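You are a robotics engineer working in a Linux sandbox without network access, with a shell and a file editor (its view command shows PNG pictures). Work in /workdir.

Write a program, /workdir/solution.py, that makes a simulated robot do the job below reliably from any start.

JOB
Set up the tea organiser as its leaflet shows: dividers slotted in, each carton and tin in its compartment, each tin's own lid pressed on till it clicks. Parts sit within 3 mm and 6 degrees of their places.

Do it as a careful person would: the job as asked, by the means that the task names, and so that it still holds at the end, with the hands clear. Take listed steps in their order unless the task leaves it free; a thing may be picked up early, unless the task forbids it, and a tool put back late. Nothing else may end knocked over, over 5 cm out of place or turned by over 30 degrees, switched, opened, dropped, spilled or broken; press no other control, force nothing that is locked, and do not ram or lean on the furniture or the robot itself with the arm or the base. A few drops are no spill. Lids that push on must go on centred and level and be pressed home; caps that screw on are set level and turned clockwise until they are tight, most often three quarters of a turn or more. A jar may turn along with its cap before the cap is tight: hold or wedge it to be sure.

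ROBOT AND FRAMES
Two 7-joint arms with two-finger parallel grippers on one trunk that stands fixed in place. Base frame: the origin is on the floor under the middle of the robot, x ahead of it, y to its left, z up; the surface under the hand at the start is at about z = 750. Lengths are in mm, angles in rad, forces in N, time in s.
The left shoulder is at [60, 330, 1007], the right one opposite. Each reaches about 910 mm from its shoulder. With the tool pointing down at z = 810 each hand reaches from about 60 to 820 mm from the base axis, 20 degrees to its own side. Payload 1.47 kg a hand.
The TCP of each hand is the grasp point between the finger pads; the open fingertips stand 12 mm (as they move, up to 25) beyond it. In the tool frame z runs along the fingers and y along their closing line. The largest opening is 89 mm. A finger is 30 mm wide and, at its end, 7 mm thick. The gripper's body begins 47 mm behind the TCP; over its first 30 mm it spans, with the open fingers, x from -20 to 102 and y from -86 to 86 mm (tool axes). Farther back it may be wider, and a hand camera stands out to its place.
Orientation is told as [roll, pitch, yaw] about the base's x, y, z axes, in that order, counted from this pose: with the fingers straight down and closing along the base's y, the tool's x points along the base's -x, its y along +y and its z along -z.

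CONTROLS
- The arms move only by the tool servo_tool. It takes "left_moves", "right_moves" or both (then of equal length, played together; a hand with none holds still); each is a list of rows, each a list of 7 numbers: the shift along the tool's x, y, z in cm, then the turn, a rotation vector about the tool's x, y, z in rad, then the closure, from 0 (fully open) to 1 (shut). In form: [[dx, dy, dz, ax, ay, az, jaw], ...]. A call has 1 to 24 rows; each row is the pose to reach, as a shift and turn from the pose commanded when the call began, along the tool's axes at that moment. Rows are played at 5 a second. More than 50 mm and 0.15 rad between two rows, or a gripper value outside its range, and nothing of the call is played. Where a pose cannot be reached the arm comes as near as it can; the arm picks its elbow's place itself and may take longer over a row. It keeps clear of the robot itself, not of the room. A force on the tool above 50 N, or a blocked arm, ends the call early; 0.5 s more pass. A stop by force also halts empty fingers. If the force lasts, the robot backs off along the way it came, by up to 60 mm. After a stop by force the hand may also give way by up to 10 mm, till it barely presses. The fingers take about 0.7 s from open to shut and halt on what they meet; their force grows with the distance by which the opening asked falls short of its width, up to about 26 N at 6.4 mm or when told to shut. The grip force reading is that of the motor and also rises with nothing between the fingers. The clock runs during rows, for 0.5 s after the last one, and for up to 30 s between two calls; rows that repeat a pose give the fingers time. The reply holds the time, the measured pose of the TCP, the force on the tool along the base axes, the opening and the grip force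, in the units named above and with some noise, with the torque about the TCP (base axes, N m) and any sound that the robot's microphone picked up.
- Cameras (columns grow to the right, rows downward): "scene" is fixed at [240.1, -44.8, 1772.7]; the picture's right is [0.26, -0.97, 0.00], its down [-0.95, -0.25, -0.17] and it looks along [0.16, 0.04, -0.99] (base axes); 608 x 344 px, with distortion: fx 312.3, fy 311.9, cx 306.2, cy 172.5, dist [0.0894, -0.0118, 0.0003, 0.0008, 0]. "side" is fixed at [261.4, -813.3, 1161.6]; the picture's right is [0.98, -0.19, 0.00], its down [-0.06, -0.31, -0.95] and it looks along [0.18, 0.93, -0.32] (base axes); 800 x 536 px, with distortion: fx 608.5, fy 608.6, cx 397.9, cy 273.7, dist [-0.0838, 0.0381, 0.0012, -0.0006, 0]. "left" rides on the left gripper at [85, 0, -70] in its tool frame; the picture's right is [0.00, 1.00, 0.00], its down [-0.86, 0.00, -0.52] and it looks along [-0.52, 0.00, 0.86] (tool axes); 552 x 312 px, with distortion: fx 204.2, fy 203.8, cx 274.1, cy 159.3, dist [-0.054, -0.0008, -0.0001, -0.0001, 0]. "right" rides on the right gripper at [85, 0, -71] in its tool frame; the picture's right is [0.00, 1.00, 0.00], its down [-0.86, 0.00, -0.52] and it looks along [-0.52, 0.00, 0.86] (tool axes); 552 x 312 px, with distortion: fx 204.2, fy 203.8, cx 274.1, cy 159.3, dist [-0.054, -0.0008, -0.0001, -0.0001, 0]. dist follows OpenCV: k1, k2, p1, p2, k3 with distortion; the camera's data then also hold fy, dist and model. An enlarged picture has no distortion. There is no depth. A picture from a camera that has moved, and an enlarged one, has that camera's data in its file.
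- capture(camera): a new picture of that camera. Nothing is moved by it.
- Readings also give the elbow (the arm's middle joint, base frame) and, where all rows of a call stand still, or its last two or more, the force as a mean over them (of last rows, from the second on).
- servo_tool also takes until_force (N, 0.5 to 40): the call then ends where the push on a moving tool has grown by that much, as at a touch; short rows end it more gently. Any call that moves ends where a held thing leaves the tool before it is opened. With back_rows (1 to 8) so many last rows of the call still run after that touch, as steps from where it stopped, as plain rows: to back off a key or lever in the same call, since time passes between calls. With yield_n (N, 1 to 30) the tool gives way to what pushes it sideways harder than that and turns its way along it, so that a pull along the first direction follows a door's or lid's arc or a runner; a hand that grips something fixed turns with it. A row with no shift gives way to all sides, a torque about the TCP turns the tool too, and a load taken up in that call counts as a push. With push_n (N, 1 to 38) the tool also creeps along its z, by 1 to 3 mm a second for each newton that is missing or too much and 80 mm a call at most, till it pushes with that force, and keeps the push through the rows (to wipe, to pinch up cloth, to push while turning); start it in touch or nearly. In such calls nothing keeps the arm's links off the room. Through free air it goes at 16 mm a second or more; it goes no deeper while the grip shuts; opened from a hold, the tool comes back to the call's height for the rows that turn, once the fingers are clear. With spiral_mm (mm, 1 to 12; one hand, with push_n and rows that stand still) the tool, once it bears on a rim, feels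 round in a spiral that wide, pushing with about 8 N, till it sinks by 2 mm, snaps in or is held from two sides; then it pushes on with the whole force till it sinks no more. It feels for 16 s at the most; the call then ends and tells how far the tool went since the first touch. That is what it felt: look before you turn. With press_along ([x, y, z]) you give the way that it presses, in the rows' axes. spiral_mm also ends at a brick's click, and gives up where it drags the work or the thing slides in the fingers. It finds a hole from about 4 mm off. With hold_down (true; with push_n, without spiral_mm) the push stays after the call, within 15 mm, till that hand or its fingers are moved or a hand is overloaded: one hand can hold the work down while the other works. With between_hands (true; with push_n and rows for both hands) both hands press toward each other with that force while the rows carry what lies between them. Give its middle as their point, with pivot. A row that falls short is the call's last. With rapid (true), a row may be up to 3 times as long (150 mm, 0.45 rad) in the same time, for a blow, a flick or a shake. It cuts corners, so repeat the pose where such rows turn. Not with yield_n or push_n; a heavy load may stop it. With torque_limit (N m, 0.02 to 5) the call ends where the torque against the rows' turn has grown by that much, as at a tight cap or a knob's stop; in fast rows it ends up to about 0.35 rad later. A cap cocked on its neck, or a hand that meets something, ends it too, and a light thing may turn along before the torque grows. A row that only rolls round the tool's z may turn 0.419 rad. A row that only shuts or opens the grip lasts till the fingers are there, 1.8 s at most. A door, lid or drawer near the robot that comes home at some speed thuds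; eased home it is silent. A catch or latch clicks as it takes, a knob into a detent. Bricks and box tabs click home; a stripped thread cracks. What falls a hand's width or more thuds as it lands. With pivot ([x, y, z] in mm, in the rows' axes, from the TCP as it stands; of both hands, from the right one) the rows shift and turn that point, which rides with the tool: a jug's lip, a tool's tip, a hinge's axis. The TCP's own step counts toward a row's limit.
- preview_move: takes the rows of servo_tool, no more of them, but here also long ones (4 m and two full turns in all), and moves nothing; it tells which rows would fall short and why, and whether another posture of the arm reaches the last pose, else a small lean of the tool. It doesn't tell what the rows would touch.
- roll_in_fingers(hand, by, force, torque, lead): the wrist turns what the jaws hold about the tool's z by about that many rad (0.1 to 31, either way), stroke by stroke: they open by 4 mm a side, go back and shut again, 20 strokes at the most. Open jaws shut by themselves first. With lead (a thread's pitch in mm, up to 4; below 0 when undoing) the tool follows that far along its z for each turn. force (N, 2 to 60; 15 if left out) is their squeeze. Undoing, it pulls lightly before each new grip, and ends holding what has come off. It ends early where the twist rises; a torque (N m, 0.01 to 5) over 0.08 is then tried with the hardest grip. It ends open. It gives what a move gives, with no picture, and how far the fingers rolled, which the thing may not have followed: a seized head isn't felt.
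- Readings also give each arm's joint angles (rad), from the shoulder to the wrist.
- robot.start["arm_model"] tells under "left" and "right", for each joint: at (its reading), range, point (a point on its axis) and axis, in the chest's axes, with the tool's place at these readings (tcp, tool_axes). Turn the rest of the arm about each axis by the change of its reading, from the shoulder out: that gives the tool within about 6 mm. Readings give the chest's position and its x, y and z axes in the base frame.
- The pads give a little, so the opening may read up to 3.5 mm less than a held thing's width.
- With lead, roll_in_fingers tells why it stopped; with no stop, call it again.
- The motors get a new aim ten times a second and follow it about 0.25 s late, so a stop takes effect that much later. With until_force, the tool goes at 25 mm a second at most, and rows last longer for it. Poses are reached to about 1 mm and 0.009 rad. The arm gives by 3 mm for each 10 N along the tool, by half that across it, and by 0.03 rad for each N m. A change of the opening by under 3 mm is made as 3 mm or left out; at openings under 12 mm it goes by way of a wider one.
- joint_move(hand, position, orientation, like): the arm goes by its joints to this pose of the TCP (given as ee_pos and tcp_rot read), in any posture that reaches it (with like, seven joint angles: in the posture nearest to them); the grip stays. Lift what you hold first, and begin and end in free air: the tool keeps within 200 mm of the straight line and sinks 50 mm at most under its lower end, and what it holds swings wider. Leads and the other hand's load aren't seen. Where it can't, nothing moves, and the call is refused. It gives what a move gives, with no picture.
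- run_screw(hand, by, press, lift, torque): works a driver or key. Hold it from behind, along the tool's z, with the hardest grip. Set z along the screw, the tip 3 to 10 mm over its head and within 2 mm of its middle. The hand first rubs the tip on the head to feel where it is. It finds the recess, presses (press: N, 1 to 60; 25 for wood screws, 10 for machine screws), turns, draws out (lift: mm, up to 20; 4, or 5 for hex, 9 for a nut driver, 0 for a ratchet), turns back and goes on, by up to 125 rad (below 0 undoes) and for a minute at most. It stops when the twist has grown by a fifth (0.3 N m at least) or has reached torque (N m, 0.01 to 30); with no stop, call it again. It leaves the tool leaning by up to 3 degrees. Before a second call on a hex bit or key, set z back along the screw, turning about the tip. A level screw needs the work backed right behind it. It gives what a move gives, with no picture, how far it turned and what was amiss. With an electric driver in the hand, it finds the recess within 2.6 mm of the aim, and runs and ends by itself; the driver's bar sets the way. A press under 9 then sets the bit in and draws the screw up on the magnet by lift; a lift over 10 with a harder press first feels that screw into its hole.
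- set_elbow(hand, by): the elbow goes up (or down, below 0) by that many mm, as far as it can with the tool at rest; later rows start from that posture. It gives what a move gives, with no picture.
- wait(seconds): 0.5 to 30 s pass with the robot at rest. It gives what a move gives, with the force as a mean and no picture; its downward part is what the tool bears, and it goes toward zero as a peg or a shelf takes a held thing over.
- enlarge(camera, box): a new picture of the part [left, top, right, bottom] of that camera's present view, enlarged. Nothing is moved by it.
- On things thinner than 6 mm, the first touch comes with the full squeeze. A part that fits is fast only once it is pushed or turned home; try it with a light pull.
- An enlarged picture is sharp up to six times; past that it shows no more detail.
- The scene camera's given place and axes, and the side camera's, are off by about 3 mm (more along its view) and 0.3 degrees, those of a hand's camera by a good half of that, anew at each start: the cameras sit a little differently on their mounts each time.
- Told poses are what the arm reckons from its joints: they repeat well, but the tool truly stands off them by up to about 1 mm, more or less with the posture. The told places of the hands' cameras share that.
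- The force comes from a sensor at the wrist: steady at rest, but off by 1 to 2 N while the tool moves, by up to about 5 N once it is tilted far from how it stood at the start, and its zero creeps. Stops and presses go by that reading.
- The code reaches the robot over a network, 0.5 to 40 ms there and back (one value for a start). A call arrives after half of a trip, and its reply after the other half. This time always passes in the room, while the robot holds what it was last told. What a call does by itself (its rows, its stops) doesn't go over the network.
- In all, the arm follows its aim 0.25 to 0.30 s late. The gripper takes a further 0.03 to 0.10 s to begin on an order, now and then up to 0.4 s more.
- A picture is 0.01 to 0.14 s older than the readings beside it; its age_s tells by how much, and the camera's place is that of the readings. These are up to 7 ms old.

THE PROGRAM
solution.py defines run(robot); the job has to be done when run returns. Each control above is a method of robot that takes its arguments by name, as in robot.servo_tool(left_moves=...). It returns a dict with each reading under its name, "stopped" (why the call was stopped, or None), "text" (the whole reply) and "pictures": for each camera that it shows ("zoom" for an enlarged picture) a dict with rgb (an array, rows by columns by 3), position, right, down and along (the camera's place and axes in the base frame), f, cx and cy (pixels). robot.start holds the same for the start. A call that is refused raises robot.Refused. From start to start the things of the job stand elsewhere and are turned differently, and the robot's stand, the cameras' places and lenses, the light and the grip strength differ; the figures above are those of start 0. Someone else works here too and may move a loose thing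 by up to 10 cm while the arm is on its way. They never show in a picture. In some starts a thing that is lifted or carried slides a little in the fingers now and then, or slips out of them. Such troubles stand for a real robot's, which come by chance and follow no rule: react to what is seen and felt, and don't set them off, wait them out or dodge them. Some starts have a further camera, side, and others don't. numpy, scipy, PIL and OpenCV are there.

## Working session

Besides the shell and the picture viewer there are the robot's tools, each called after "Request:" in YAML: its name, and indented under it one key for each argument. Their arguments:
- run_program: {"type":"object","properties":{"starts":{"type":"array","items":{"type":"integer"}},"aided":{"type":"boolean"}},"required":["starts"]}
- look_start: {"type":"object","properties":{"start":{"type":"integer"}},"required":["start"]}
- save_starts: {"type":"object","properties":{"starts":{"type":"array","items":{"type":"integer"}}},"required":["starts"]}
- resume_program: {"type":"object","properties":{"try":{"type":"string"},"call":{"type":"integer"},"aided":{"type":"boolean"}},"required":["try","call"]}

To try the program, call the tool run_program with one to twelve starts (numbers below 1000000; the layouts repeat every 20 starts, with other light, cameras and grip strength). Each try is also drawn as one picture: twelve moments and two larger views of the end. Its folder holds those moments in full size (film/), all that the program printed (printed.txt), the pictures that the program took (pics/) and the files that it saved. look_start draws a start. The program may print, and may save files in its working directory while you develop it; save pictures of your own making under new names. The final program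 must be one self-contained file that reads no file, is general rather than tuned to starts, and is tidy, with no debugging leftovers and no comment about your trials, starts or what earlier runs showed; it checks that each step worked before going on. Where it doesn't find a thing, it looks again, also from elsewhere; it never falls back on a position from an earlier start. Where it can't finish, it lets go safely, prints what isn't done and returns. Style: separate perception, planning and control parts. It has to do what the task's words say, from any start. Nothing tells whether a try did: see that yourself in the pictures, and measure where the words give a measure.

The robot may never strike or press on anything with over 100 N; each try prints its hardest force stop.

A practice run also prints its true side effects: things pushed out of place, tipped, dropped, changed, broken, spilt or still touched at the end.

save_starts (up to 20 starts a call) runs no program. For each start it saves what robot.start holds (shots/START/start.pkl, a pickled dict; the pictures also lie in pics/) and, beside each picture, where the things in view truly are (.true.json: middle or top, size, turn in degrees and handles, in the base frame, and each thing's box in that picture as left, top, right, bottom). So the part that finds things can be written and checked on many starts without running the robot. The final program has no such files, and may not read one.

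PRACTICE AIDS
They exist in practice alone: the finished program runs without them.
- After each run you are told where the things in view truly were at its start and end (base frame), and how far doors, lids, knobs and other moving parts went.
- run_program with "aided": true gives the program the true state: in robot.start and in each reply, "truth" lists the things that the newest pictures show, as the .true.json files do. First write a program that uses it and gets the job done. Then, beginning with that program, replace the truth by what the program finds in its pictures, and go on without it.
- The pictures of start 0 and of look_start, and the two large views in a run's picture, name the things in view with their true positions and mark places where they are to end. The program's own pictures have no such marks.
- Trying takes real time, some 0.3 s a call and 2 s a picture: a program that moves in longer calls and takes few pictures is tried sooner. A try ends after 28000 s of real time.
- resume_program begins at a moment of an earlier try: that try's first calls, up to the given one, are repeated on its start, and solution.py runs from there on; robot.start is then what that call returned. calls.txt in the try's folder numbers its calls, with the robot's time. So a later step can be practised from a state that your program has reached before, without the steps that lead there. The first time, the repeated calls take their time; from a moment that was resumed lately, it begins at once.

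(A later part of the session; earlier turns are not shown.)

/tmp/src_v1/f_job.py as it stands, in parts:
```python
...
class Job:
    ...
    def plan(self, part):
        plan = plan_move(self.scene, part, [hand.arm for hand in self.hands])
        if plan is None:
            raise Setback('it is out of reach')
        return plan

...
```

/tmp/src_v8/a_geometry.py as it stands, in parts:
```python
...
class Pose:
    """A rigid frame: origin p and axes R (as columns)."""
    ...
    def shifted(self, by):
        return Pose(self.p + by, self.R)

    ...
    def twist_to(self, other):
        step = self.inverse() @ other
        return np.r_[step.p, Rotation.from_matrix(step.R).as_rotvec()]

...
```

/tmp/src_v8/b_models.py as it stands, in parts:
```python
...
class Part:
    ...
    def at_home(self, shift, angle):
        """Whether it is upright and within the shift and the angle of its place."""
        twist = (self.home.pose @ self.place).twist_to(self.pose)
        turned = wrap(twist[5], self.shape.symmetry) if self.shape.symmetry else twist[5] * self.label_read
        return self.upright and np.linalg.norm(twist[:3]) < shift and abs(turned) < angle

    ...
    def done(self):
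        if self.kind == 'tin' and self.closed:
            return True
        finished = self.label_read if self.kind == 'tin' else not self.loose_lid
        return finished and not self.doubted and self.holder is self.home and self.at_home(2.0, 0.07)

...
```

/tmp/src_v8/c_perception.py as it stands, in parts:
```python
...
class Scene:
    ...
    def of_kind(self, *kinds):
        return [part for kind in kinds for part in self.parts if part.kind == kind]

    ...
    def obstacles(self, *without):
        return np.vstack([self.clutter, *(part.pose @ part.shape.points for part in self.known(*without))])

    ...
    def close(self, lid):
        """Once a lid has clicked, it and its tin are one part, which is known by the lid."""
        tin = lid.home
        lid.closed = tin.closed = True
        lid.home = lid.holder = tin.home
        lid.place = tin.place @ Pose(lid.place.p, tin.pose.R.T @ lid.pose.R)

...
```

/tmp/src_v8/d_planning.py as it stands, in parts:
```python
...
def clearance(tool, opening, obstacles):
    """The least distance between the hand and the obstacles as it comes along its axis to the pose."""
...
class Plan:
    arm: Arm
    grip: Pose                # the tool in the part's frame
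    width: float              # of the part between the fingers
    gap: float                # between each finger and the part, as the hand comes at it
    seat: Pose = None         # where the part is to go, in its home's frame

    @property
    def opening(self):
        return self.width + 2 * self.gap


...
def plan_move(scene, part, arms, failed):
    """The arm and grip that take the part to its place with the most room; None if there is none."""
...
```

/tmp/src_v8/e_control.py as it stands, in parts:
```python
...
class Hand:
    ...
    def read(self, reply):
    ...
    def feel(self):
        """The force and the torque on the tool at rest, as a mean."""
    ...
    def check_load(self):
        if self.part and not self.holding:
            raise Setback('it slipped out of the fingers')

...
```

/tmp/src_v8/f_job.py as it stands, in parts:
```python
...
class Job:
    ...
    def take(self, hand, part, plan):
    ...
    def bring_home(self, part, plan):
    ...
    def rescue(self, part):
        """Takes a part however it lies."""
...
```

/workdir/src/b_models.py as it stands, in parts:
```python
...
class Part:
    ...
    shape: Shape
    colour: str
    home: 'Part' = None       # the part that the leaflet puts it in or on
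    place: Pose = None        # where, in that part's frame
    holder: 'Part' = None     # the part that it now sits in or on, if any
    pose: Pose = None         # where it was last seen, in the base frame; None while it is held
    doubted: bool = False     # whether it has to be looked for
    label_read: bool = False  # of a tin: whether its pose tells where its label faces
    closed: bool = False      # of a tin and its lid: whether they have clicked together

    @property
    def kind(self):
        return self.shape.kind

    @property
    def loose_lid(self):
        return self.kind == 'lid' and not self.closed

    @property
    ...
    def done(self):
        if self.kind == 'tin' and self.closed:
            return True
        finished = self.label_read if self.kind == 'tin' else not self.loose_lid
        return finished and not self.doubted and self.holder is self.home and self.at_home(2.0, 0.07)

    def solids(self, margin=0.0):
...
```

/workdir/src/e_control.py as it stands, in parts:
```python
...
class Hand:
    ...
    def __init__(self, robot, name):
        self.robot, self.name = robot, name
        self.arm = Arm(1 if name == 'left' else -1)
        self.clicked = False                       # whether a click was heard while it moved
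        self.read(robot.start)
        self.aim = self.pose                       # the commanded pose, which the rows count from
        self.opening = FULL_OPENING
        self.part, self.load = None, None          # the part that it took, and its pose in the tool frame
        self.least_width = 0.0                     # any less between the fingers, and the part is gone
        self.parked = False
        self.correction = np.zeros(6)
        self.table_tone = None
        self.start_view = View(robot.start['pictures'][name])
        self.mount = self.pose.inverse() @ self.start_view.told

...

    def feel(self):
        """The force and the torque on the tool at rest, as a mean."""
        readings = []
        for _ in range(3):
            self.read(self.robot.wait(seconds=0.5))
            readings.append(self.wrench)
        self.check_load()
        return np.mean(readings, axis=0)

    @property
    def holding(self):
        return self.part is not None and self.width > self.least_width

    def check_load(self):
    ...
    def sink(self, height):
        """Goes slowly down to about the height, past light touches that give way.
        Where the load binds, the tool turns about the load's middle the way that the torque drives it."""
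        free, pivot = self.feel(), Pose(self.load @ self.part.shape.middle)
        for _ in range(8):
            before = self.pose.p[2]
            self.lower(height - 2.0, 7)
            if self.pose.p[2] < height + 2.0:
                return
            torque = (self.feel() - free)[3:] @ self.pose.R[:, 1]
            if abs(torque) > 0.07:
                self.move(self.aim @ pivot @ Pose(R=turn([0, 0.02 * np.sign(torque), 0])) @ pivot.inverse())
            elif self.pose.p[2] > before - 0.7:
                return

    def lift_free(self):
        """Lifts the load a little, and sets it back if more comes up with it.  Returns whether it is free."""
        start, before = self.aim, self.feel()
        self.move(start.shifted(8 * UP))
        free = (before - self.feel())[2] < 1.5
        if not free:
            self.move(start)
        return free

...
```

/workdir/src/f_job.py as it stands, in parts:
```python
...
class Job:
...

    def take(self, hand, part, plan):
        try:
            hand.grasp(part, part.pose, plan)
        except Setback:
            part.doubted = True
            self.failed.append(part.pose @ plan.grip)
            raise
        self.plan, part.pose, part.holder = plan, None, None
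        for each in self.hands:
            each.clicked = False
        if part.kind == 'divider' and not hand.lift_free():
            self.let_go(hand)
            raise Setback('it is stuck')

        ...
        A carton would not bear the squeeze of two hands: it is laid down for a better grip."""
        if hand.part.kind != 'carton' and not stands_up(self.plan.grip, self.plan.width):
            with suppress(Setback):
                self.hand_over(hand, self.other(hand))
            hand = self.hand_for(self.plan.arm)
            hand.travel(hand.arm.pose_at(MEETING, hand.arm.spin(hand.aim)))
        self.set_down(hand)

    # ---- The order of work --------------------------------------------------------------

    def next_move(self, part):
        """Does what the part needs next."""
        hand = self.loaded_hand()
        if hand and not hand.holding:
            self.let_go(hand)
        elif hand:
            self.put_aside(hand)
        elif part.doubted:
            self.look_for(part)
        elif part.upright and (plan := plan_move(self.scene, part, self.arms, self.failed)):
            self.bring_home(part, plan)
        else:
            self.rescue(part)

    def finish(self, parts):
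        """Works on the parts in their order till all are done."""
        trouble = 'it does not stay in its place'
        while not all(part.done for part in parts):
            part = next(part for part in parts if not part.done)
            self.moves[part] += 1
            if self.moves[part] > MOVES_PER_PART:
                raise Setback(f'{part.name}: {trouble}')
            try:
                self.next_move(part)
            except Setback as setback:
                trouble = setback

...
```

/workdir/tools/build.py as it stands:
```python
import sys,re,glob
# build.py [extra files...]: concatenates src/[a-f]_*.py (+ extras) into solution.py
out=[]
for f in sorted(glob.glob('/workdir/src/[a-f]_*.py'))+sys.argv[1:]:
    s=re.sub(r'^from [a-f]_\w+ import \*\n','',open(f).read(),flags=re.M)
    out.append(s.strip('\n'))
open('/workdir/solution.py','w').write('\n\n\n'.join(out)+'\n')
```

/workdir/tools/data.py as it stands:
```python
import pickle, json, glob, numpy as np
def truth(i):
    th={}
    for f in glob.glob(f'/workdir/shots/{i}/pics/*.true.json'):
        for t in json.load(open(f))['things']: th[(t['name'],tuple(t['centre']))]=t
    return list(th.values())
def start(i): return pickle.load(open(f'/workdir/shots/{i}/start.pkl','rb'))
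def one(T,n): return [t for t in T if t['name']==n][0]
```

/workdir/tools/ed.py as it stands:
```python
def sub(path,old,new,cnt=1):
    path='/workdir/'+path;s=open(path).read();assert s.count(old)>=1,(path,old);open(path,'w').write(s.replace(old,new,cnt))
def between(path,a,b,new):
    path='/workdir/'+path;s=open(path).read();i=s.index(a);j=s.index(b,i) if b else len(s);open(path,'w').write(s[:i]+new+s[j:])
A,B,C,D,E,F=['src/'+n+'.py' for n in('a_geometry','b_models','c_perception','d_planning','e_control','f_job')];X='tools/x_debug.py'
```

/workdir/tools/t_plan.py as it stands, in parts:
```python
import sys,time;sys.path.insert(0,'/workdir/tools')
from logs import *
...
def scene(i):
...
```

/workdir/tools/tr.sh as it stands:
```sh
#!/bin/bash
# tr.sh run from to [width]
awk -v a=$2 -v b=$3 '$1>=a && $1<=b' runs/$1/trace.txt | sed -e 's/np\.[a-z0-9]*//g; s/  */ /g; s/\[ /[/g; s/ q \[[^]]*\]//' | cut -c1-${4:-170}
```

```bash
cd /workdir && cat > /tmp/e2.py <<'EOF'
import sys;sys.path.insert(0,'/workdir/tools')
from ed import *
between(E,"    def feel(self):","    @property\n    def holding",'''    def feel(self):
        """The force and the torque on the tool at rest, as a mean, counted from the last tare."""
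        readings = []
        for _ in range(3):
            self.read(self.robot.wait(seconds=0.5))
            readings.append(self.wrench)
        self.check_load()
        return np.mean(readings, axis=0) - self.zero

    def tare(self):
        self.zero = self.zero + self.feel()

''')
sub(E,"        self.aim = self.pose                       # the commanded","        self.zero = self.wrench\n        self.aim = self.pose                       # the commanded")
sub(E,"        free, pivot = self.feel(), Pose(self.load @ self.part.shape.middle)\n","        self.tare()\n        pivot = Pose(self.load @ self.part.shape.middle)\n")
sub(E,"(self.feel() - free)[3:]","self.feel()[3:]")
sub(E,"        start, before = self.aim, self.feel()\n","        start = self.aim\n")
sub(E,"        free = (before - self.feel())[2] < 1.5\n","        free = self.feel()[2] > -1.5\n")
sub(F,"    def take(self, hand, part, plan):\n        try:\n","    def take(self, hand, part, plan):\n        if part.kind == 'divider':\n            hand.tare()\n        try:\n")
sub(F,'''        """Works on the parts in their order till all are done."""''','''        """Works on the parts in their order till all are done.  Before all else it clears up doubts,
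        and closes a tin that has its lid lying on it."""
        def urgency(part):
            return part.doubted, part.loose_lid and part.holder is part.home
''')
sub(F,"            part = next(part for part in parts if not part.done)\n","            part = max((part for part in parts if not part.done), key=urgency)\n")
EOF
python3 /tmp/e2.py; ls tools; sed -n 1,40p tools/t_plan.py; grep -h "wait" runs/03[3-6]*/trace.txt | wc -l
```

```text
build.py
data.py
divs.py
ed.py
explib.py
joints.py
logs.py
mont.py
rs.sh
t_any.py
t_cases.py
t_find.py
t_find2.py
t_find3.py
t_held.py
t_held_collect.py
t_plan.py
t_plan2.py
t_search.py
t_survey.py
t_survey2.py
t_tones.py
tr.sh
x_adjust.py
x_collect.py
x_debug.py
x_drop.py
x_liddrop.py
x_motion.py
x_press.py
x_probe.py
import sys,time;sys.path.insert(0,'/workdir/tools')
from logs import *
from d_planning import *
from t_survey import tname
import data
arms=[Arm(-1),Arm(1)]
def scene(i):
    T=data.truth(i);S=Scene()
    sh=sorted([t for t in T if t['name']=='short divider'],key=lambda t:-t['centre'][0])
    for p in S.parts:
        if p.kind=='stand': p.pose=tpose(sh[0]).at_height(750)
        elif 'short' in p.name: p.pose=tpose(sh[p.name[0]=='r'])
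        else: p.pose=tpose(th(T,tname(p)))
    S.clutter=np.vstack([np.array([*t['centre'][:2],0])+circle(t['size'][0]/2,z,48) for t in T if 'cup' in t['name'] for z in np.arange(t['foot_top_z'][1],750,-13)]+[grid([S.organiser.pose.p[0]+225],np.arange(-150,250,5.),[834]).reshape(-1,3)])
    S.table=Solid.box((215,-330,0),(760,380,2000));return S
if __name__=='__main__':
  for i in range(20):
    S=scene(i);t0=time.time();out=[]
    for p in S.parts[2:]:
        pl=plan_move(S,p,arms,[])
        if pl is None: out.append(p.name+' NONE');p.pose=p.home.pose@p.place;continue
        a,b=p.pose@pl.grip,p.home.pose@pl.seat@pl.grip
        r=[clearance(a,pl.width+4.6,S.obstacles(p)),clearance(b,pl.width+4.6,S.obstacles(p,p.home))]
        p.pose=None
        R=pl.arm.route(a,b,carrying_height(S,np.vstack([hand_points(pl.width),pl.grip.inverse()@p.shape.points])))
        h=[(q@pl.grip.inverse()).p[2]-750 for q in R]
        out.append('%s%d/%d%s h%d-%d'%('RL'[pl.arm.side>0],*np.floor(r),'' if pl.grip.tilt<0.01 else '(%.2f)'%pl.grip.tilt,h[0],max(h)))
        p.pose=p.home.pose@pl.seat
    print(i,' '.join(out),round(time.time()-t0,1))
273
```

```bash
cd /workdir && cat > tools/t_plan3.py <<'EOF'
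from t_plan import *
rng=np.random.default_rng(0)
for stage in ('tins','lids'):
  print(stage)
  for i in range(0,20,2):
    S=scene(i);out=[]
    for p in S.parts[2:]:
        if p.kind=='lid' and stage=='tins': continue
        p.pose=p.home.pose@p.place;p.holder=p.home
        if p.kind in('carton','tin'): p.pose=p.pose.shifted(np.r_[rng.normal(size=2)*0.8,0])
        if p.kind=='lid': S.close(p)
    for p in S.of_kind('carton','tin' if stage=='tins' else 'lid'):
        old=p.pose;a=rng.uniform(0,6.3);p.pose=old.shifted(np.array([np.cos(a),np.sin(a),0])*2.3)
        pl=plan_move(S,p,arms,[])
        if pl is None: out.append(p.name[:5]+' NONE')
        else:
            a,b=p.pose@pl.grip,p.home.pose@pl.seat@pl.grip
            r=[clearance(a,pl.width+4.6,S.obstacles(p)),clearance(b,pl.width+4.6,S.obstacles(p,p.home))]
            out.append('%s %s%.1f/%.1f%s d%.0f'%(p.name[:5],'RL'[pl.arm.side>0],*r,'' if pl.grip.tilt<0.01 else '(%.2f)'%pl.grip.tilt,np.degrees(np.linalg.norm(a.twist_to(b)[3:]))))
        p.pose=old
    print(i,' | '.join(out))
EOF
cd /workdir && time python3 tools/t_plan3.py
```

```text
tins
0 sweet NONE | sugar L7.0/4.5 d0 | stirr R15.0/15.0 d0 | green R1.4/3.1(0.22) d0 | red t L1.3/1.3 d0 | blue  R5.9/4.3 d0
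2 sweet NONE | sugar L2.8/4.6 d0 | stirr L15.0/15.0 d0 | green L1.1/0.8 d0 | red t L2.9/1.3 d0 | blue  R4.7/3.4 d0
4 sweet NONE | sugar L5.6/3.9 d0 | stirr R15.0/15.0 d0 | green R1.9/1.2(0.22) d0 | red t L1.3/1.3 d0 | blue  R0.6/4.0 d0
6 sweet NONE | sugar L5.1/2.9 d0 | stirr R15.0/15.0 d0 | green R3.1/2.1(0.12) d0 | red t L1.6/1.7 d0 | blue  R1.7/2.4 d0
8 sweet NONE | sugar L7.3/4.0 d0 | stirr L15.0/15.0 d0 | green L1.8/1.2 d0 | red t L1.3/1.3 d0 | blue  R4.0/4.6 d0
10 sweet NONE | sugar L2.8/5.1 d0 | stirr L15.0/15.0 d0 | green L0.9/1.7 d0 | red t L1.3/1.8 d0 | blue  R4.0/3.1 d0
12 sweet NONE | sugar R7.7/5.2 d0 | stirr R15.0/15.0 d0 | green R2.6/1.1 d0 | red t R4.0/2.0 d0 | blue  L5.8/5.0 d0
14 sweet NONE | sugar L5.0/4.1 d0 | stirr L15.0/15.0 d0 | green L0.9/0.6 d0 | red t L1.3/1.3 d0 | blue  R0.6/4.1 d0
16 sweet NONE | sugar L2.2/4.8 d0 | stirr R15.0/15.0 d0 | green R2.8/1.2 d0 | red t L1.3/1.3 d0 | blue  R5.2/3.2 d0
18 sweet NONE | sugar L6.5/3.4 d0 | stirr R15.0/15.0 d0 | green R1.8/1.5(0.12) d0 | red t L3.1/2.7 d0 | blue  R1.7/4.0 d0
lids
0 sweet NONE | sugar L4.2/1.9 d0 | stirr R15.0/15.0 d0 | green L1.0/0.8(0.32) d0 | red l L1.6/2.6 d0 | blue  R2.5/2.2 d0
2 sweet NONE | sugar L3.3/2.0 d0 | stirr L15.0/15.0 d0 | green L0.4/-0.5(0.32) d0 | red l L0.7/1.5 d0 | blue  R1.8/1.0 d0
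4 sweet NONE | sugar L3.8/2.6 d0 | stirr R15.0/15.0 d0 | green R1.5/0.4(0.32) d0 | red l L1.0/1.5 d0 | blue  R2.1/2.4 d0
6 sweet NONE | sugar L2.4/1.5 d0 | stirr R15.0/15.0 d0 | green R0.4/0.3 d0 | red l L2.4/1.4 d0 | blue  L1.7/3.3(0.12) d0
8 sweet NONE | sugar L3.3/2.8 d0 | stirr L15.0/15.0 d0 | green L0.6/0.4(0.32) d0 | red l L0.6/2.8 d0 | blue  R2.8/2.9 d0
10 sweet NONE | sugar L0.5/3.2 d0 | stirr L15.0/15.0 d0 | green L1.0/1.0 d0 | red l L1.8/2.1 d0 | blue  R2.0/3.4 d0
12 sweet NONE | sugar R4.3/2.0 d0 | stirr R15.0/15.0 d0 | green R1.5/1.1 d0 | red l R1.3/3.4 d0 | blue  L2.7/2.7 d0
14 sweet NONE | sugar L0.4/1.2 d0 | stirr L15.0/15.0 d0 | green L1.1/0.4(0.32) d0 | red l L1.7/1.9 d0 | blue  R2.3/2.4 d0
16 sweet NONE | sugar L2.2/2.1 d0 | stirr R15.0/15.0 d0 | green R0.7/0.7 d0 | red l L1.2/2.8 d0 | blue  R1.0/1.3 d0
18 sweet NONE | sugar NONE | stirr R15.0/15.0 d0 | green R0.5/0.9 d0 | red l L1.6/0.7 d0 | blue  R0.9/1.3 d0
real	1m36.716s
user	1m22.364s
sys	0m14.357s
```

```bash
cd /workdir && cat > /tmp/e3.py <<'EOF'
import sys;sys.path.insert(0,'/workdir/tools')
from ed import *
sub(B,"    closed: bool = False      # of a tin and its lid: whether they have clicked together\n",
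"    closed: bool = False      # of a tin and its lid: whether they have clicked together\n    hemmed_in: bool = False   # whether its neighbours leave no room to set it straight\n")
sub(B,"        return finished and not self.doubted and self.holder is self.home and self.at_home(2.0, 0.07)\n",
"        limits = (2.7, 0.09) if self.hemmed_in else (2.0, 0.07)\n        return finished and not self.doubted and self.holder is self.home and self.at_home(*limits)\n")
sub(F,"""    # ---- The order of work --------------------------------------------------------------

""","""    # ---- The order of work --------------------------------------------------------------

    def make_room(self, part):
        \"\"\"Takes the tallest carton out again, if the part next to it is too far off to stay as it is.\"\"\"
        part.hemmed_in = True
        if not part.done:
            tallest = max(self.scene.of_kind('carton'), key=lambda carton: carton.shape.size[2])
            self.rescue(tallest if tallest.holder is part.holder else part)

""")
sub(F,"""            self.bring_home(part, plan)
        else:
""","""            self.bring_home(part, plan)
        elif part.holder is self.scene.organiser:
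            self.make_room(part)
        else:
""")
EOF
python3 /tmp/e3.py; cat > tools/x_hem.py <<'EOF'
# practice harness: leaves the sweetener carton 3.5 mm off and overlooks that till the tins are in
_put=Job.put;OFFSET=set()
def _pt(s,hand,*a):
    part=hand.part
    if part.name=='sweetener carton' and not OFFSET:
        OFFSET.add(1);CTX['place']=part.place;d=np.array([2.6,2.6,0]);part.place=part.place.shifted(d);s.plan.seat=s.plan.seat.shifted(d)
    return _put(s,hand,*a)
Job.put=_pt
_in=Job.inspect
def _ins(s,parts):
    if parts[-1].kind==('tin','lid')[int(s.robot.start['left_ee_pos'][0]*10)%2] and 'place' in CTX: s.scene.of_kind('carton')[0].place=CTX.pop('place')
    return _in(s,parts)
Job.inspect=_ins
EOF
python3 tools/build.py tools/x_debug.py tools/x_hem.py
```

```text
(no output)
```

Request:
run_program:
  starts: [46,48,49]
  aided: true

```text
start 46: the program ran to its end; ended at 810 s after 531 calls; force stops 0; side effects: none; picture: runs/037_start46/film.png
truly, at the start (base frame, mm): tea organiser middle [518.0, -39.0, 771.0], turned -90.0 degrees; long divider middle [368.0, -3.0, 772.0], turned -76.0 degrees; short divider middle [301.0, -20.0, 772.0], turned -76.0 degrees; short divider middle [335.0, -12.0, 772.0], turned -76.0 degrees; red tea tin middle [406.0, -203.0, 783.0], turned -61.0 degrees; green tea tin middle [302.0, -221.0, 783.0], turned -90.0 degrees; blue tea tin middle [524.0, -234.0, 783.0], turned -178.0 degrees; sugar carton middle [451.0, 147.0, 794.0], turned -56.0 degrees; stirrer carton middle [650.0, -81.0, 806.0], turned 123.0 degrees; sweetener carton middle [362.0, 151.0, 784.0], turned 171.0 degrees; red tin lid middle [654.0, 41.0, 755.0], turned 97.0 degrees; green tin lid middle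 [607.0, -230.0, 755.0], turned 83.0 degrees; blue tin lid middle [559.0, 122.0, 755.0], turned -155.0 degrees; large paper cup middle [343.0, 290.0, 796.0], turned -43.0 degrees; medium paper cup middle [503.0, 265.0, 789.0], turned -70.0 degrees; medium paper cup middle [463.0, 360.0, 789.0], turned -43.0 degrees
truly, at the end (base frame, mm): tea organiser middle [518.0, -39.0, 771.0], turned -90.0 degrees; long divider middle [518.0, -39.0, 774.0], turned -90.0 degrees; short divider middle [518.0, -71.0, 774.0], turned 179.0 degrees; short divider middle [519.0, -6.0, 774.0], turned -1.0 degrees; red tea tin middle [486.0, 27.0, 789.0], turned -90.0 degrees; green tea tin middle [486.0, -39.0, 789.0], turned -88.0 degrees; blue tea tin middle [486.0, -102.0, 789.0], turned -93.0 degrees; sugar carton middle [551.0, 26.0, 800.0], turned -91.0 degrees; stirrer carton middle [551.0, -40.0, 812.0], turned 89.0 degrees; sweetener carton middle [551.0, -104.0, 790.0], turned 179.0 degrees; red tin lid middle [486.0, 27.0, 819.0], turned 89.0 degrees; green tin lid middle [486.0, -39.0, 819.0], turned 105.0 degrees; blue tin lid middle [486.0, -102.0, 819.0], turned 169.0 degrees; small paper cup middle [338.0, 410.0, 780.0], turned -43.0 degrees; large paper cup middle [343.0, 545.0, 783.0], turned 47.0 degrees; large paper cup middle [343.0, 290.0, 796.0], turned -43.0 degrees
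GRADE n 12 worst 2.1 mm 3 deg
294 t0 red tin it is not where it was seen
calls 530 setbacks 1 real 433

start 48: the program ran to its end; ended at 791 s after 501 calls; force stops 0; side effects: none; picture: runs/037_start48/film.png
truly, at the start (base frame, mm): tea organiser middle [448.0, 51.0, 771.0], turned -89.0 degrees; long divider middle [329.0, 63.0, 772.0], turned -87.0 degrees; short divider middle [259.0, 60.0, 772.0], turned -87.0 degrees; short divider middle [294.0, 61.0, 772.0], turned -87.0 degrees; red tea tin middle [666.0, -169.0, 783.0], turned -76.0 degrees; green tea tin middle [325.0, -89.0, 783.0], turned -174.0 degrees; blue tea tin middle [455.0, -115.0, 783.0], turned -17.0 degrees; sugar carton middle [439.0, 215.0, 794.0], turned -91.0 degrees; stirrer carton middle [330.0, 232.0, 806.0], turned -144.0 degrees; sweetener carton middle [241.0, 268.0, 784.0], turned -3.0 degrees; red tin lid middle [576.0, 214.0, 755.0], turned -13.0 degrees; green tin lid middle [573.0, -123.0, 755.0], turned 61.0 degrees; blue tin lid middle [594.0, 10.0, 755.0], turned 171.0 degrees; medium paper cup middle [453.0, 365.0, 789.0], turned -70.0 degrees; large paper cup middle [293.0, 390.0, 796.0], turned -43.0 degrees; small paper cup middle [560.0, 340.0, 780.0], turned 98.0 degrees
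truly, at the end (base frame, mm): tea organiser middle [448.0, 51.0, 771.0], turned -89.0 degrees; long divider middle [448.0, 51.0, 774.0], turned -89.0 degrees; short divider middle [449.0, 19.0, 774.0], turned 1.0 degrees; short divider middle [448.0, 84.0, 774.0], turned 1.0 degrees; red tea tin middle [415.0, 116.0, 789.0], turned -88.0 degrees; green tea tin middle [416.0, 51.0, 789.0], turned -88.0 degrees; blue tea tin middle [417.0, -14.0, 789.0], turned -90.0 degrees; sugar carton middle [481.0, 117.0, 800.0], turned -92.0 degrees; stirrer carton middle [481.0, 52.0, 812.0], turned -180.0 degrees; sweetener carton middle [482.0, -13.0, 790.0], turned 0.0 degrees; red tin lid middle [415.0, 116.0, 819.0], turned -28.0 degrees; green tin lid middle [416.0, 51.0, 819.0], turned 84.0 degrees; blue tin lid middle [417.0, -14.0, 819.0], turned 141.0 degrees; large paper cup middle [293.0, 390.0, 796.0], turned -43.0 degrees; medium paper cup middle [413.0, 460.0, 789.0], turned -43.0 degrees; small paper cup middle [288.0, 510.0, 780.0], turned -43.0 degrees
truly, parts that move: pizza box right front ear turns from 90 (shut) to 0 (open) degrees: -0 at the start, -0 to -0 on the way, -0 at the end
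GRADE n 12 worst 1.7 mm 3 deg

calls 500 setbacks 0 real 410

start 49: the program ran to its end; ended at 813 s after 526 calls; force stops 0; side effects: none; picture: runs/037_start49/film.png
truly, at the start (base frame, mm): tea organiser middle [453.0, -50.0, 771.0], turned -90.0 degrees; long divider middle [326.0, -33.0, 772.0], turned -81.0 degrees; short divider middle [257.0, -44.0, 772.0], turned -81.0 degrees; short divider middle [292.0, -39.0, 772.0], turned -81.0 degrees; red tea tin middle [374.0, -227.0, 783.0], turned -176.0 degrees; green tea tin middle [283.0, -243.0, 783.0], turned 164.0 degrees; blue tea tin middle [466.0, -216.0, 783.0], turned -145.0 degrees; sugar carton middle [464.0, 158.0, 794.0], turned 28.0 degrees; stirrer carton middle [305.0, 120.0, 806.0], turned -156.0 degrees; sweetener carton middle [613.0, 136.0, 784.0], turned 135.0 degrees; red tin lid middle [580.0, -86.0, 755.0], turned -60.0 degrees; green tin lid middle [573.0, -302.0, 755.0], turned -84.0 degrees; blue tin lid middle [599.0, -186.0, 755.0], turned 16.0 degrees; pizza square middle [545.0, -406.0, 769.0], turned -86.0 degrees; pizza square middle [625.0, -406.0, 769.0], turned -95.0 degrees; large paper cup middle [293.0, 290.0, 796.0], turned -43.0 degrees
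truly, at the end (base frame, mm): tea organiser middle [454.0, -49.0, 771.0], turned -90.0 degrees; long divider middle [454.0, -49.0, 774.0], turned -90.0 degrees; short divider middle [454.0, -82.0, 774.0], turned -180.0 degrees; short divider middle [454.0, -17.0, 774.0], turned -180.0 degrees; red tea tin middle [421.0, 17.0, 789.0], turned -89.0 degrees; green tea tin middle [422.0, -49.0, 789.0], turned -89.0 degrees; blue tea tin middle [421.0, -116.0, 789.0], turned -89.0 degrees; sugar carton middle [486.0, 16.0, 800.0], turned 0.0 degrees; stirrer carton middle [486.0, -48.0, 812.0], turned -180.0 degrees; sweetener carton middle [486.0, -115.0, 790.0], turned 90.0 degrees; red tin lid middle [421.0, 17.0, 819.0], turned -83.0 degrees; green tin lid middle [422.0, -49.0, 819.0], turned -47.0 degrees; blue tin lid middle [421.0, -116.0, 819.0], turned 32.0 degrees; small paper cup middle [288.0, 410.0, 780.0], turned -43.0 degrees; medium paper cup middle [413.0, 360.0, 789.0], turned -43.0 degrees; large paper cup middle [293.0, 545.0, 783.0], turned 47.0 degrees
GRADE n 12 worst 2.1 mm 1 deg
206 t0 sweetener carton it is not where it was seen
calls 525 setbacks 1 real 435
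```

```bash
cd /workdir && for r in 037_start46 037_start48 037_start49; do awk '$1>=340' runs/$r/trace.txt | grep -E "REFIND [sgrb]|FAILED|make_room|plan_|put |set_down|inspect" | sed -e 's/np\.[a-z0-9]*//g; s/  */ /g; s/\[ /[/g; s/ q \[[^]]*\]//'| cut -c1-150 | grep -v "lid(\|-> [01]\.[0-9]*$"; echo; done
```

```text
356 t0 inspect -> None
356 t0 plan_move sweetener carton(553.9 -106.4 756.0|90.0 t0.0) -> plan R w52 gap 2.3 grip(0.0 0.0 66.8|-0.0 t180.0) dir[0. 0. -1.]
379 t0 inspect -> None
379 t0 plan_move blue tin(482.0 -104.4 756.0|-90.7 t0.0) -> plan R w52 gap 4.7 grip(0.0 0.0 72.3|-45.0 t180.0) dir[0. 0. -1.]
397 t0 put right SETBACK the organiser is not where it was seen
416 t0 inspect -> None
434 t669 put right -> 2.08
529 t0 inspect -> None

340 t526 set_down left -> None
347 t0 REFIND stirrer carton(589.8 98.7 750.0|-0.1 t0.0) True in None 7s err [-0.2 -0.3 0. ] true [590.0, 99.0, 806.0] -180.0 0
347 t0 plan_move sweetener carton(483.8 -15.9 756.0|0.4 t0.0) -> plan R w52 gap 5.0 grip(0.0 0.0 66.8|-0.0 t180.0) dir[0. 0. -1.]
364 t0 plan_move stirrer carton(589.8 98.7 750.0|-0.1 t0.0) -> plan L w52 gap 5.0 grip(0.0 0.0 110.8|-90.0 t180.0) dir[0. 0. -1.]
383 t601 put left -> -1.01
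393 t0 inspect -> None
415 t654 put right -> 2.02
462 t729 put right -> -0.50
499 t0 inspect -> None

345 t0 plan_move blue tin(467.0 -216.4 750.0|-145.5 t0.0) -> plan R w52 gap 5.0 grip(0.0 0.0 72.3|-45.0 t180.0) dir[0. 0. -1.]
371 t0 inspect -> None
455 t0 inspect -> None
455 t0 plan_move sweetener carton(488.9 -116.1 756.0|-89.6 t0.0) -> None
455 t0 plan_rescue stirrer carton(487.1 -50.2 756.0|-0.9 t0.0) -> plan R w52 gap 5.0 grip(0.0 0.0 102.8|-90.0 t180.0) dir[0. -0. -1.]
460 t709 make_room sweetener carton(488.9 -116.1 756.0|-89.6 t0.0) -> None
460 t709 plan_set_down stirrer cartonNone -> (590.0 -56.0 852.8|-90.0 t180.0)
465 t722 set_down right -> None
472 t0 REFIND stirrer carton(589.7 -55.6 750.0|-179.6 t0.0) True in None 7s err [0.7 0.4 0. ] true [589.0, -56.0, 806.0] -180.0 0
472 t0 plan_move sweetener carton(488.5 -116.0 756.0|-89.7 t0.0) -> plan R w52 gap 5.0 grip(0.0 0.0 66.8|90.0 t180.0) dir[0. 0. -1.]
485 t759 put right SETBACK it does not go in
493 t769 put right -> -0.43
496 t0 plan_move stirrer carton(589.7 -55.6 750.0|-179.6 t0.0) -> plan R w52 gap 5.0 grip(0.0 0.0 110.8|90.0 t180.0) dir[0. 0. -1.]
514 t797 put right -> -0.32
524 t0 inspect -> None
```

```bash
cd /workdir && tools/tr.sh 037_start49 476 494 200
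```

```text
476 t750 s r 3 {'until_force': 4.0} [488.3, -116.1, 856.4] [0.002, 0.0, 0.003] w 62.1 F [-0.3, -0.1, 0.0] [0.01, -0.05, 0.0] 
477 t0 sight sweetener carton(489.1 -116.0 756.0|-89.6 t0.0) -> True
477 t0 watch right sweetener carton(489.1 -116.0 756.0|-89.6 t0.0) -> 
477 t0 misfit [-0.83 -0. 0. 2. 0. -3.39]
478 t751 s r 3 [489.6, -115.9, 856.6] [0.002, -0.002, 0.003] w 62.1 F [-0.3, -0.2, 0.0] [0.03, -0.03, -0.01] 
478 t751 misfit [0.54 -0.2 0. 2. 2. -3.39]
479 t753 s r 1 {'until_force': 4.0} [488.9, -116.3, 822.7] [0.0, 0.0, 0.003] w 62.1 F [-0.4, -0.1, 0.0] [0.01, -0.06, 0.01] 
480 t755 s r 2 [488.8, -116.3, 823.1] [0.0, -0.002, 0.003] w 50.8 F [-0.6, 0.0, 0.2] [0.0, -0.1, 0.01] 
480 t755 take right sweetener cartonNone -> None
481 t0 sight organiser(454.1 -49.0 750.0|-90.0 t0.0) -> True
481 t0 misfit [2.45 1.99 -9.6 0.01 2. 6.77]
482 t756 s r 3 [486.0, -113.6, 832.6] [0.0, -0.002, 0.003] w 50.8 F [-0.2, -0.2, -0.3] [0.01, -0.03, 0.0] 
483 t0 sight organiser(454.0 -48.9 750.0|-90.1 t0.0) -> True
483 t0 misfit [-0.23 -0.64 -0.1 0.01 2. 7.42]
484 t757 s r 1 {'until_force': 4.0} [486.0, -113.7, 832.6] [0.0, -0.002, 0.003] w 50.8 F [-0.3, -0.2, -0.3] [0.01, -0.03, -0.01] 
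485 t759 s r 16 {'until_force': 3.0} [486.4, -113.5, 829.7] [0.0, -0.002, 0.003] w 50.8 F [-0.4, -0.4, 0.7] [0.04, -0.09, 0.0] stopped in row 5 (right hand): the force on the tool changed by as much a
485 t759 put right SETBACK it does not go in
486 t761 s r 9 [486.5, -114.8, 912.7] [0.0, -0.002, 0.003] w 50.8 F [-0.3, -0.2, -0.2] [0.03, -0.04, -0.01] 
487 t0 locate_held -> fit(487.0 -114.4 838.6|-90.0 t0.3) s1.00 n77
487 t0 LOAD sweetener carton change [-0.2 0.2 -7.4 0.1 -0.1 -0.4] err [0.9 0.7 -0.4] tilt 0 0.3
488 t0 sight organiser(454.3 -49.0 750.0|-90.0 t0.0) -> True
488 t0 misfit [-0.02 0.23 0. -0.99 4.32 0.7 ]
489 t764 s r 3 {'until_force': 4.0} [485.9, -114.3, 875.8] [0.0, 0.002, -0.005] w 50.8 F [-0.4, -0.2, -0.3] [0.03, -0.05, 0.0] 
490 t0 locate_held -> fit(486.1 -113.9 801.8|-90.4 t0.1) s0.97 n77
490 t0 LOAD sweetener carton change [0. -0. 0.1 -0. 0. 0. ] err [0.1 0.2 -0.2] tilt 0 0.1
490 t0 bring_over right -> None
491 t0 sight organiser(454.0 -49.1 750.0|-90.0 t0.0) -> True
491 t0 misfit [-0.35 -0.3 -0.23 -0.97 0.32 -6.75]
492 t766 s r 3 {'until_force': 4.0} [485.8, -114.8, 839.8] [0.0, 0.002, -0.005] w 50.8 F [-0.2, -0.1, -0.5] [0.01, -0.02, 0.0] 
493 t769 s r 16 {'until_force': 3.0} [486.5, -114.7, 829.6] [0.0, -0.002, -0.005] w 50.8 F [-0.2, -0.5, 0.6] [0.07, -0.12, -0.01] stopped in row 12 (right hand): the force on the tool changed by as mu
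493 t769 put right -> -0.43
494 t770 s r 2 [486.3, -114.7, 829.4] [0.0, -0.002, -0.005] w 56.8 F [-0.5, -0.3, 0.1] [0.04, -0.06, 0.0] 
494 t770 move_to_seat right sweetener carton(486.4 -114.1 756.0|-90.0 t0.0) -> None
```

```bash
cd /workdir && python3 tools/build.py tools/x_debug.py && cp -r src /tmp/src_v9 && du -sh runs && df -h /workdir | tail -1
```

```text
7.7G	runs
/dev/vda        252G   11G   71G  13% /
```

Request:
run_program:
  starts: [50,51,52,53,54,55]
  aided: true

```text
start 50: the program ran to its end; ended at 647 s after 417 calls; force stops 0; side effects: none; picture: runs/038_start50/film.png
truly, at the start (base frame, mm): tea organiser middle [503.0, 50.0, 771.0], turned -90.0 degrees; long divider middle [381.0, 78.0, 772.0], turned -99.0 degrees; short divider middle [312.0, 89.0, 772.0], turned -99.0 degrees; short divider middle [347.0, 84.0, 772.0], turned -99.0 degrees; red tea tin middle [406.0, -118.0, 783.0], turned 38.0 degrees; green tea tin middle [541.0, -114.0, 783.0], turned -104.0 degrees; blue tea tin middle [531.0, -202.0, 783.0], turned 140.0 degrees; sugar carton middle [645.0, 257.0, 794.0], turned 103.0 degrees; stirrer carton middle [545.0, 235.0, 806.0], turned -66.0 degrees; sweetener carton middle [329.0, 227.0, 784.0], turned -179.0 degrees; red tin lid middle [637.0, 140.0, 755.0], turned -92.0 degrees; green tin lid middle [668.0, -169.0, 755.0], turned -110.0 degrees; blue tin lid middle [630.0, 58.0, 755.0], turned 71.0 degrees; large paper cup middle [343.0, 390.0, 796.0], turned -43.0 degrees; pizza square middle [595.0, -306.0, 769.0], turned -86.0 degrees; medium paper cup middle [503.0, 365.0, 789.0], turned -70.0 degrees
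truly, at the end (base frame, mm): tea organiser middle [503.0, 51.0, 771.0], turned -90.0 degrees; long divider middle [503.0, 51.0, 774.0], turned -90.0 degrees; short divider middle [503.0, 18.0, 774.0], turned -180.0 degrees; short divider middle [504.0, 83.0, 774.0], turned 0.0 degrees; red tea tin middle [471.0, 116.0, 789.0], turned -89.0 degrees; green tea tin middle [471.0, 51.0, 789.0], turned -91.0 degrees; blue tea tin middle [471.0, -15.0, 789.0], turned -90.0 degrees; sugar carton middle [536.0, 115.0, 800.0], turned 90.0 degrees; stirrer carton middle [535.0, 50.0, 812.0], turned -89.0 degrees; sweetener carton middle [536.0, -14.0, 790.0], turned 180.0 degrees; red tin lid middle [471.0, 116.0, 819.0], turned -100.0 degrees; green tin lid middle [471.0, 51.0, 819.0], turned -80.0 degrees; blue tin lid middle [471.0, -15.0, 819.0], turned -18.0 degrees; large paper cup middle [343.0, 390.0, 796.0], turned -43.0 degrees; small paper cup middle [338.0, 510.0, 780.0], turned -43.0 degrees; medium paper cup middle [463.0, 460.0, 789.0], turned -43.0 degrees
truly, parts that move: pizza box right front ear turns from 90 (shut) to 0 (open) degrees: -0 at the start, -0 to -0 on the way, -0 at the end
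GRADE n 12 worst 1.1 mm 1 deg

calls 416 setbacks 0 real 376

start 51: the program ran to its end; ended at 656 s after 413 calls; force stops 0; side effects: none; picture: runs/038_start51/film.png
truly, at the start (base frame, mm): tea organiser middle [565.0, 52.0, 771.0], turned -89.0 degrees; long divider middle [438.0, 60.0, 772.0], turned -92.0 degrees; short divider middle [368.0, 63.0, 772.0], turned -92.0 degrees; short divider middle [403.0, 61.0, 772.0], turned -92.0 degrees; red tea tin middle [461.0, -110.0, 783.0], turned -94.0 degrees; green tea tin middle [371.0, -134.0, 783.0], turned -111.0 degrees; blue tea tin middle [558.0, -128.0, 783.0], turned -139.0 degrees; sugar carton middle [471.0, 214.0, 794.0], turned -31.0 degrees; stirrer carton middle [578.0, 225.0, 806.0], turned -144.0 degrees; sweetener carton middle [374.0, 254.0, 784.0], turned 9.0 degrees; red tin lid middle [718.0, -1.0, 755.0], turned -59.0 degrees; green tin lid middle [682.0, -128.0, 755.0], turned -74.0 degrees; blue tin lid middle [709.0, 242.0, 755.0], turned 28.0 degrees; large paper cup middle [393.0, 390.0, 796.0], turned -43.0 degrees; medium paper cup middle [553.0, 365.0, 789.0], turned -70.0 degrees; medium paper cup middle [513.0, 460.0, 789.0], turned -43.0 degrees
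truly, at the end (base frame, mm): tea organiser middle [565.0, 52.0, 771.0], turned -89.0 degrees; long divider middle [566.0, 52.0, 774.0], turned -89.0 degrees; short divider middle [566.0, 19.0, 774.0], turned 1.0 degrees; short divider middle [565.0, 84.0, 774.0], turned 1.0 degrees; red tea tin middle [533.0, 117.0, 789.0], turned -90.0 degrees; green tea tin middle [533.0, 50.0, 789.0], turned -87.0 degrees; blue tea tin middle [534.0, -14.0, 789.0], turned -88.0 degrees; sugar carton middle [597.0, 116.0, 800.0], turned 1.0 degrees; stirrer carton middle [598.0, 51.0, 812.0], turned -179.0 degrees; sweetener carton middle [599.0, -13.0, 790.0], turned 1.0 degrees; red tin lid middle [533.0, 117.0, 819.0], turned 46.0 degrees; green tin lid middle [533.0, 50.0, 819.0], turned -50.0 degrees; blue tin lid middle [534.0, -14.0, 819.0], turned -1.0 degrees; large paper cup middle [393.0, 390.0, 796.0], turned -43.0 degrees; small paper cup middle [388.0, 510.0, 780.0], turned -43.0 degrees; medium paper cup middle [513.0, 460.0, 789.0], turned -43.0 degrees
truly, parts that move: pizza box right front ear turns from 90 (shut) to 0 (open) degrees: -0 at the start, -0 to -0 on the way, -0 at the end
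GRADE n 12 worst 1.7 mm 2 deg

calls 412 setbacks 0 real 368

start 52: the program ran to its end; ended at 722 s after 463 calls; force stops 0; side effects: none; picture: runs/038_start52/film.png
truly, at the start (base frame, mm): tea organiser middle [439.0, -66.0, 771.0], turned 91.0 degrees; long divider middle [317.0, -30.0, 772.0], turned -97.0 degrees; short divider middle [247.0, -22.0, 772.0], turned -97.0 degrees; short divider middle [282.0, -26.0, 772.0], turned -97.0 degrees; red tea tin middle [317.0, -297.0, 783.0], turned 66.0 degrees; green tea tin middle [314.0, -187.0, 783.0], turned -52.0 degrees; blue tea tin middle [430.0, -251.0, 783.0], turned -102.0 degrees; sugar carton middle [584.0, 101.0, 794.0], turned -119.0 degrees; stirrer carton middle [497.0, 141.0, 806.0], turned -74.0 degrees; sweetener carton middle [373.0, 151.0, 784.0], turned -135.0 degrees; red tin lid middle [585.0, -131.0, 755.0], turned -95.0 degrees; green tin lid middle [558.0, -223.0, 755.0], turned 63.0 degrees; blue tin lid middle [600.0, 15.0, 755.0], turned -11.0 degrees; medium paper cup middle [453.0, 265.0, 789.0], turned -70.0 degrees; small paper cup middle [560.0, 240.0, 780.0], turned 98.0 degrees; large paper cup middle [293.0, 290.0, 796.0], turned -43.0 degrees
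truly, at the end (base frame, mm): tea organiser middle [440.0, -65.0, 771.0], turned 91.0 degrees; long divider middle [440.0, -64.0, 774.0], turned -89.0 degrees; short divider middle [439.0, -32.0, 774.0], turned -179.0 degrees; short divider middle [440.0, -97.0, 774.0], turned -179.0 degrees; red tea tin middle [472.0, -129.0, 789.0], turned 91.0 degrees; green tea tin middle [471.0, -64.0, 789.0], turned 88.0 degrees; blue tea tin middle [471.0, 0.0, 789.0], turned 91.0 degrees; sugar carton middle [409.0, -131.0, 800.0], turned -179.0 degrees; stirrer carton middle [408.0, -66.0, 812.0], turned -89.0 degrees; sweetener carton middle [406.0, 0.0, 790.0], turned -178.0 degrees; red tin lid middle [472.0, -129.0, 819.0], turned -87.0 degrees; green tin lid middle [471.0, -64.0, 819.0], turned 85.0 degrees; blue tin lid middle [471.0, 0.0, 819.0], turned -18.0 degrees; small paper cup middle [288.0, 410.0, 780.0], turned -43.0 degrees; medium paper cup middle [413.0, 360.0, 789.0], turned -43.0 degrees; large paper cup middle [293.0, 545.0, 783.0], turned 47.0 degrees
GRADE n 12 worst 1.7 mm 3 deg
286 t426 red tin the fingers did not get to it
calls 462 setbacks 1 real 416

start 53: the program ran to its end; ended at 682 s after 447 calls; force stops 0; side effects: none; picture: runs/038_start53/film.png
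truly, at the start (base frame, mm): tea organiser middle [448.0, -8.0, 771.0], turned 94.0 degrees; long divider middle [329.0, 48.0, 772.0], turned -81.0 degrees; short divider middle [260.0, 37.0, 772.0], turned -81.0 degrees; short divider middle [295.0, 43.0, 772.0], turned -81.0 degrees; red tea tin middle [379.0, -184.0, 783.0], turned -84.0 degrees; green tea tin middle [254.0, -122.0, 783.0], turned -93.0 degrees; blue tea tin middle [471.0, -187.0, 783.0], turned -93.0 degrees; sugar carton middle [539.0, 190.0, 794.0], turned -107.0 degrees; stirrer carton middle [589.0, 103.0, 806.0], turned -64.0 degrees; sweetener carton middle [425.0, 170.0, 784.0], turned -20.0 degrees; red tin lid middle [588.0, -155.0, 755.0], turned -4.0 degrees; green tin lid middle [579.0, -248.0, 755.0], turned 110.0 degrees; blue tin lid middle [584.0, -14.0, 755.0], turned 66.0 degrees; pizza square middle [545.0, -356.0, 769.0], turned -86.0 degrees; pizza square middle [625.0, -356.0, 769.0], turned -95.0 degrees; medium paper cup middle [453.0, 315.0, 789.0], turned -70.0 degrees
truly, at the end (base frame, mm): tea organiser middle [448.0, -8.0, 771.0], turned 94.0 degrees; long divider middle [448.0, -8.0, 774.0], turned -86.0 degrees; short divider middle [446.0, 24.0, 774.0], turned 4.0 degrees; short divider middle [450.0, -41.0, 774.0], turned 4.0 degrees; red tea tin middle [484.0, -70.0, 789.0], turned 94.0 degrees; green tea tin middle [479.0, -5.0, 789.0], turned 93.0 degrees; blue tea tin middle [475.0, 59.0, 789.0], turned 93.0 degrees; sugar carton middle [420.0, -75.0, 800.0], turned -176.0 degrees; stirrer carton middle [416.0, -11.0, 812.0], turned -85.0 degrees; sweetener carton middle [410.0, 53.0, 790.0], turned 4.0 degrees; red tin lid middle [484.0, -70.0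, 819.0], turned 8.0 degrees; green tin lid middle [479.0, -5.0, 819.0], turned 138.0 degrees; blue tin lid middle [475.0, 59.0, 819.0], turned 77.0 degrees; medium paper cup middle [413.0, 410.0, 789.0], turned -43.0 degrees; small paper cup middle [288.0, 460.0, 780.0], turned -43.0 degrees; large paper cup middle [293.0, 340.0, 796.0], turned -43.0 degrees
GRADE n 12 worst 1.9 mm 1 deg

calls 446 setbacks 0 real 403

start 54: the program ran to its end; ended at 725 s after 456 calls; force stops 0; side effects: none; picture: runs/038_start54/film.png
truly, at the start (base frame, mm): tea organiser middle [553.0, 50.0, 771.0], turned -90.0 degrees; long divider middle [409.0, 51.0, 772.0], turned -98.0 degrees; short divider middle [340.0, 61.0, 772.0], turned -98.0 degrees; short divider middle [374.0, 56.0, 772.0], turned -98.0 degrees; red tea tin middle [462.0, -110.0, 783.0], turned -59.0 degrees; green tea tin middle [363.0, -200.0, 783.0], turned -85.0 degrees; blue tea tin middle [369.0, -107.0, 783.0], turned -90.0 degrees; sugar carton middle [486.0, 247.0, 794.0], turned 121.0 degrees; stirrer carton middle [575.0, 203.0, 806.0], turned -161.0 degrees; sweetener carton middle [374.0, 254.0, 784.0], turned -49.0 degrees; red tin lid middle [643.0, -140.0, 755.0], turned -21.0 degrees; green tin lid middle [675.0, 114.0, 755.0], turned -91.0 degrees; blue tin lid middle [686.0, 211.0, 755.0], turned 134.0 degrees; large paper cup middle [393.0, 390.0, 796.0], turned -43.0 degrees; medium paper cup middle [553.0, 365.0, 789.0], turned -70.0 degrees; medium paper cup middle [513.0, 460.0, 789.0], turned -43.0 degrees
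truly, at the end (base frame, mm): tea organiser middle [553.0, 50.0, 771.0], turned -90.0 degrees; long divider middle [553.0, 50.0, 774.0], turned -90.0 degrees; short divider middle [554.0, 17.0, 774.0], turned 0.0 degrees; short divider middle [554.0, 83.0, 774.0], turned 0.0 degrees; red tea tin middle [522.0, 116.0, 789.0], turned -90.0 degrees; green tea tin middle [522.0, 50.0, 789.0], turned -88.0 degrees; blue tea tin middle [521.0, -16.0, 789.0], turned -89.0 degrees; sugar carton middle [586.0, 114.0, 800.0], turned 90.0 degrees; stirrer carton middle [586.0, 48.0, 812.0], turned -179.0 degrees; sweetener carton middle [585.0, -15.0, 790.0], turned -90.0 degrees; red tin lid middle [522.0, 116.0, 819.0], turned 8.0 degrees; green tin lid middle [522.0, 50.0, 819.0], turned -99.0 degrees; blue tin lid middle [521.0, -16.0, 819.0], turned 111.0 degrees; large paper cup middle [393.0, 390.0, 796.0], turned -43.0 degrees; small paper cup middle [388.0, 510.0, 780.0], turned -43.0 degrees; medium paper cup middle [513.0, 460.0, 789.0], turned -43.0 degrees
truly, parts that move: pizza box right front ear turns from 90 (shut) to 0 (open) degrees: -0 at the start, -0 to -0 on the way, -0 at the end
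GRADE n 12 worst 2.1 mm 2 deg

calls 455 setbacks 0 real 406

start 55: the program ran to its end; ended at 656 s after 422 calls; force stops 0; side effects: none; picture: runs/038_start55/film.png
truly, at the start (base frame, mm): tea organiser middle [445.0, 10.0, 771.0], turned -94.0 degrees; long divider middle [312.0, 55.0, 772.0], turned -80.0 degrees; short divider middle [243.0, 43.0, 772.0], turned -80.0 degrees; short divider middle [277.0, 49.0, 772.0], turned -80.0 degrees; red tea tin middle [377.0, -198.0, 783.0], turned -31.0 degrees; green tea tin middle [286.0, -114.0, 783.0], turned 36.0 degrees; blue tea tin middle [494.0, -172.0, 783.0], turned -31.0 degrees; sugar carton middle [411.0, 199.0, 794.0], turned 74.0 degrees; stirrer carton middle [589.0, 165.0, 806.0], turned 35.0 degrees; sweetener carton middle [327.0, 216.0, 784.0], turned -75.0 degrees; red tin lid middle [579.0, -118.0, 755.0], turned -107.0 degrees; green tin lid middle [597.0, -201.0, 755.0], turned -103.0 degrees; blue tin lid middle [606.0, 70.0, 755.0], turned 2.0 degrees; medium paper cup middle [453.0, 315.0, 789.0], turned -70.0 degrees; small paper cup middle [560.0, 290.0, 780.0], turned 98.0 degrees; large paper cup middle [293.0, 340.0, 796.0], turned -43.0 degrees
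truly, at the end (base frame, mm): tea organiser middle [445.0, 10.0, 771.0], turned -94.0 degrees; long divider middle [445.0, 10.0, 774.0], turned -94.0 degrees; short divider middle [443.0, -22.0, 774.0], turned -4.0 degrees; short divider middle [448.0, 43.0, 774.0], turned -4.0 degrees; red tea tin middle [418.0, 78.0, 789.0], turned -92.0 degrees; green tea tin middle [413.0, 13.0, 789.0], turned -92.0 degrees; blue tea tin middle [408.0, -52.0, 789.0], turned -93.0 degrees; sugar carton middle [481.0, 72.0, 800.0], turned 87.0 degrees; stirrer carton middle [478.0, 7.0, 812.0], turned -4.0 degrees; sweetener carton middle [473.0, -58.0, 790.0], turned -94.0 degrees; red tin lid middle [418.0, 78.0, 819.0], turned -81.0 degrees; green tin lid middle [413.0, 13.0, 819.0], turned -68.0 degrees; blue tin lid middle [408.0, -52.0, 819.0], turned -17.0 degrees; medium paper cup middle [413.0, 410.0, 789.0], turned -43.0 degrees; small paper cup middle [288.0, 460.0, 780.0], turned -43.0 degrees; large paper cup middle [293.0, 340.0, 796.0], turned -43.0 degrees
GRADE n 12 worst 1.3 mm 2 deg

calls 421 setbacks 0 real 373
```

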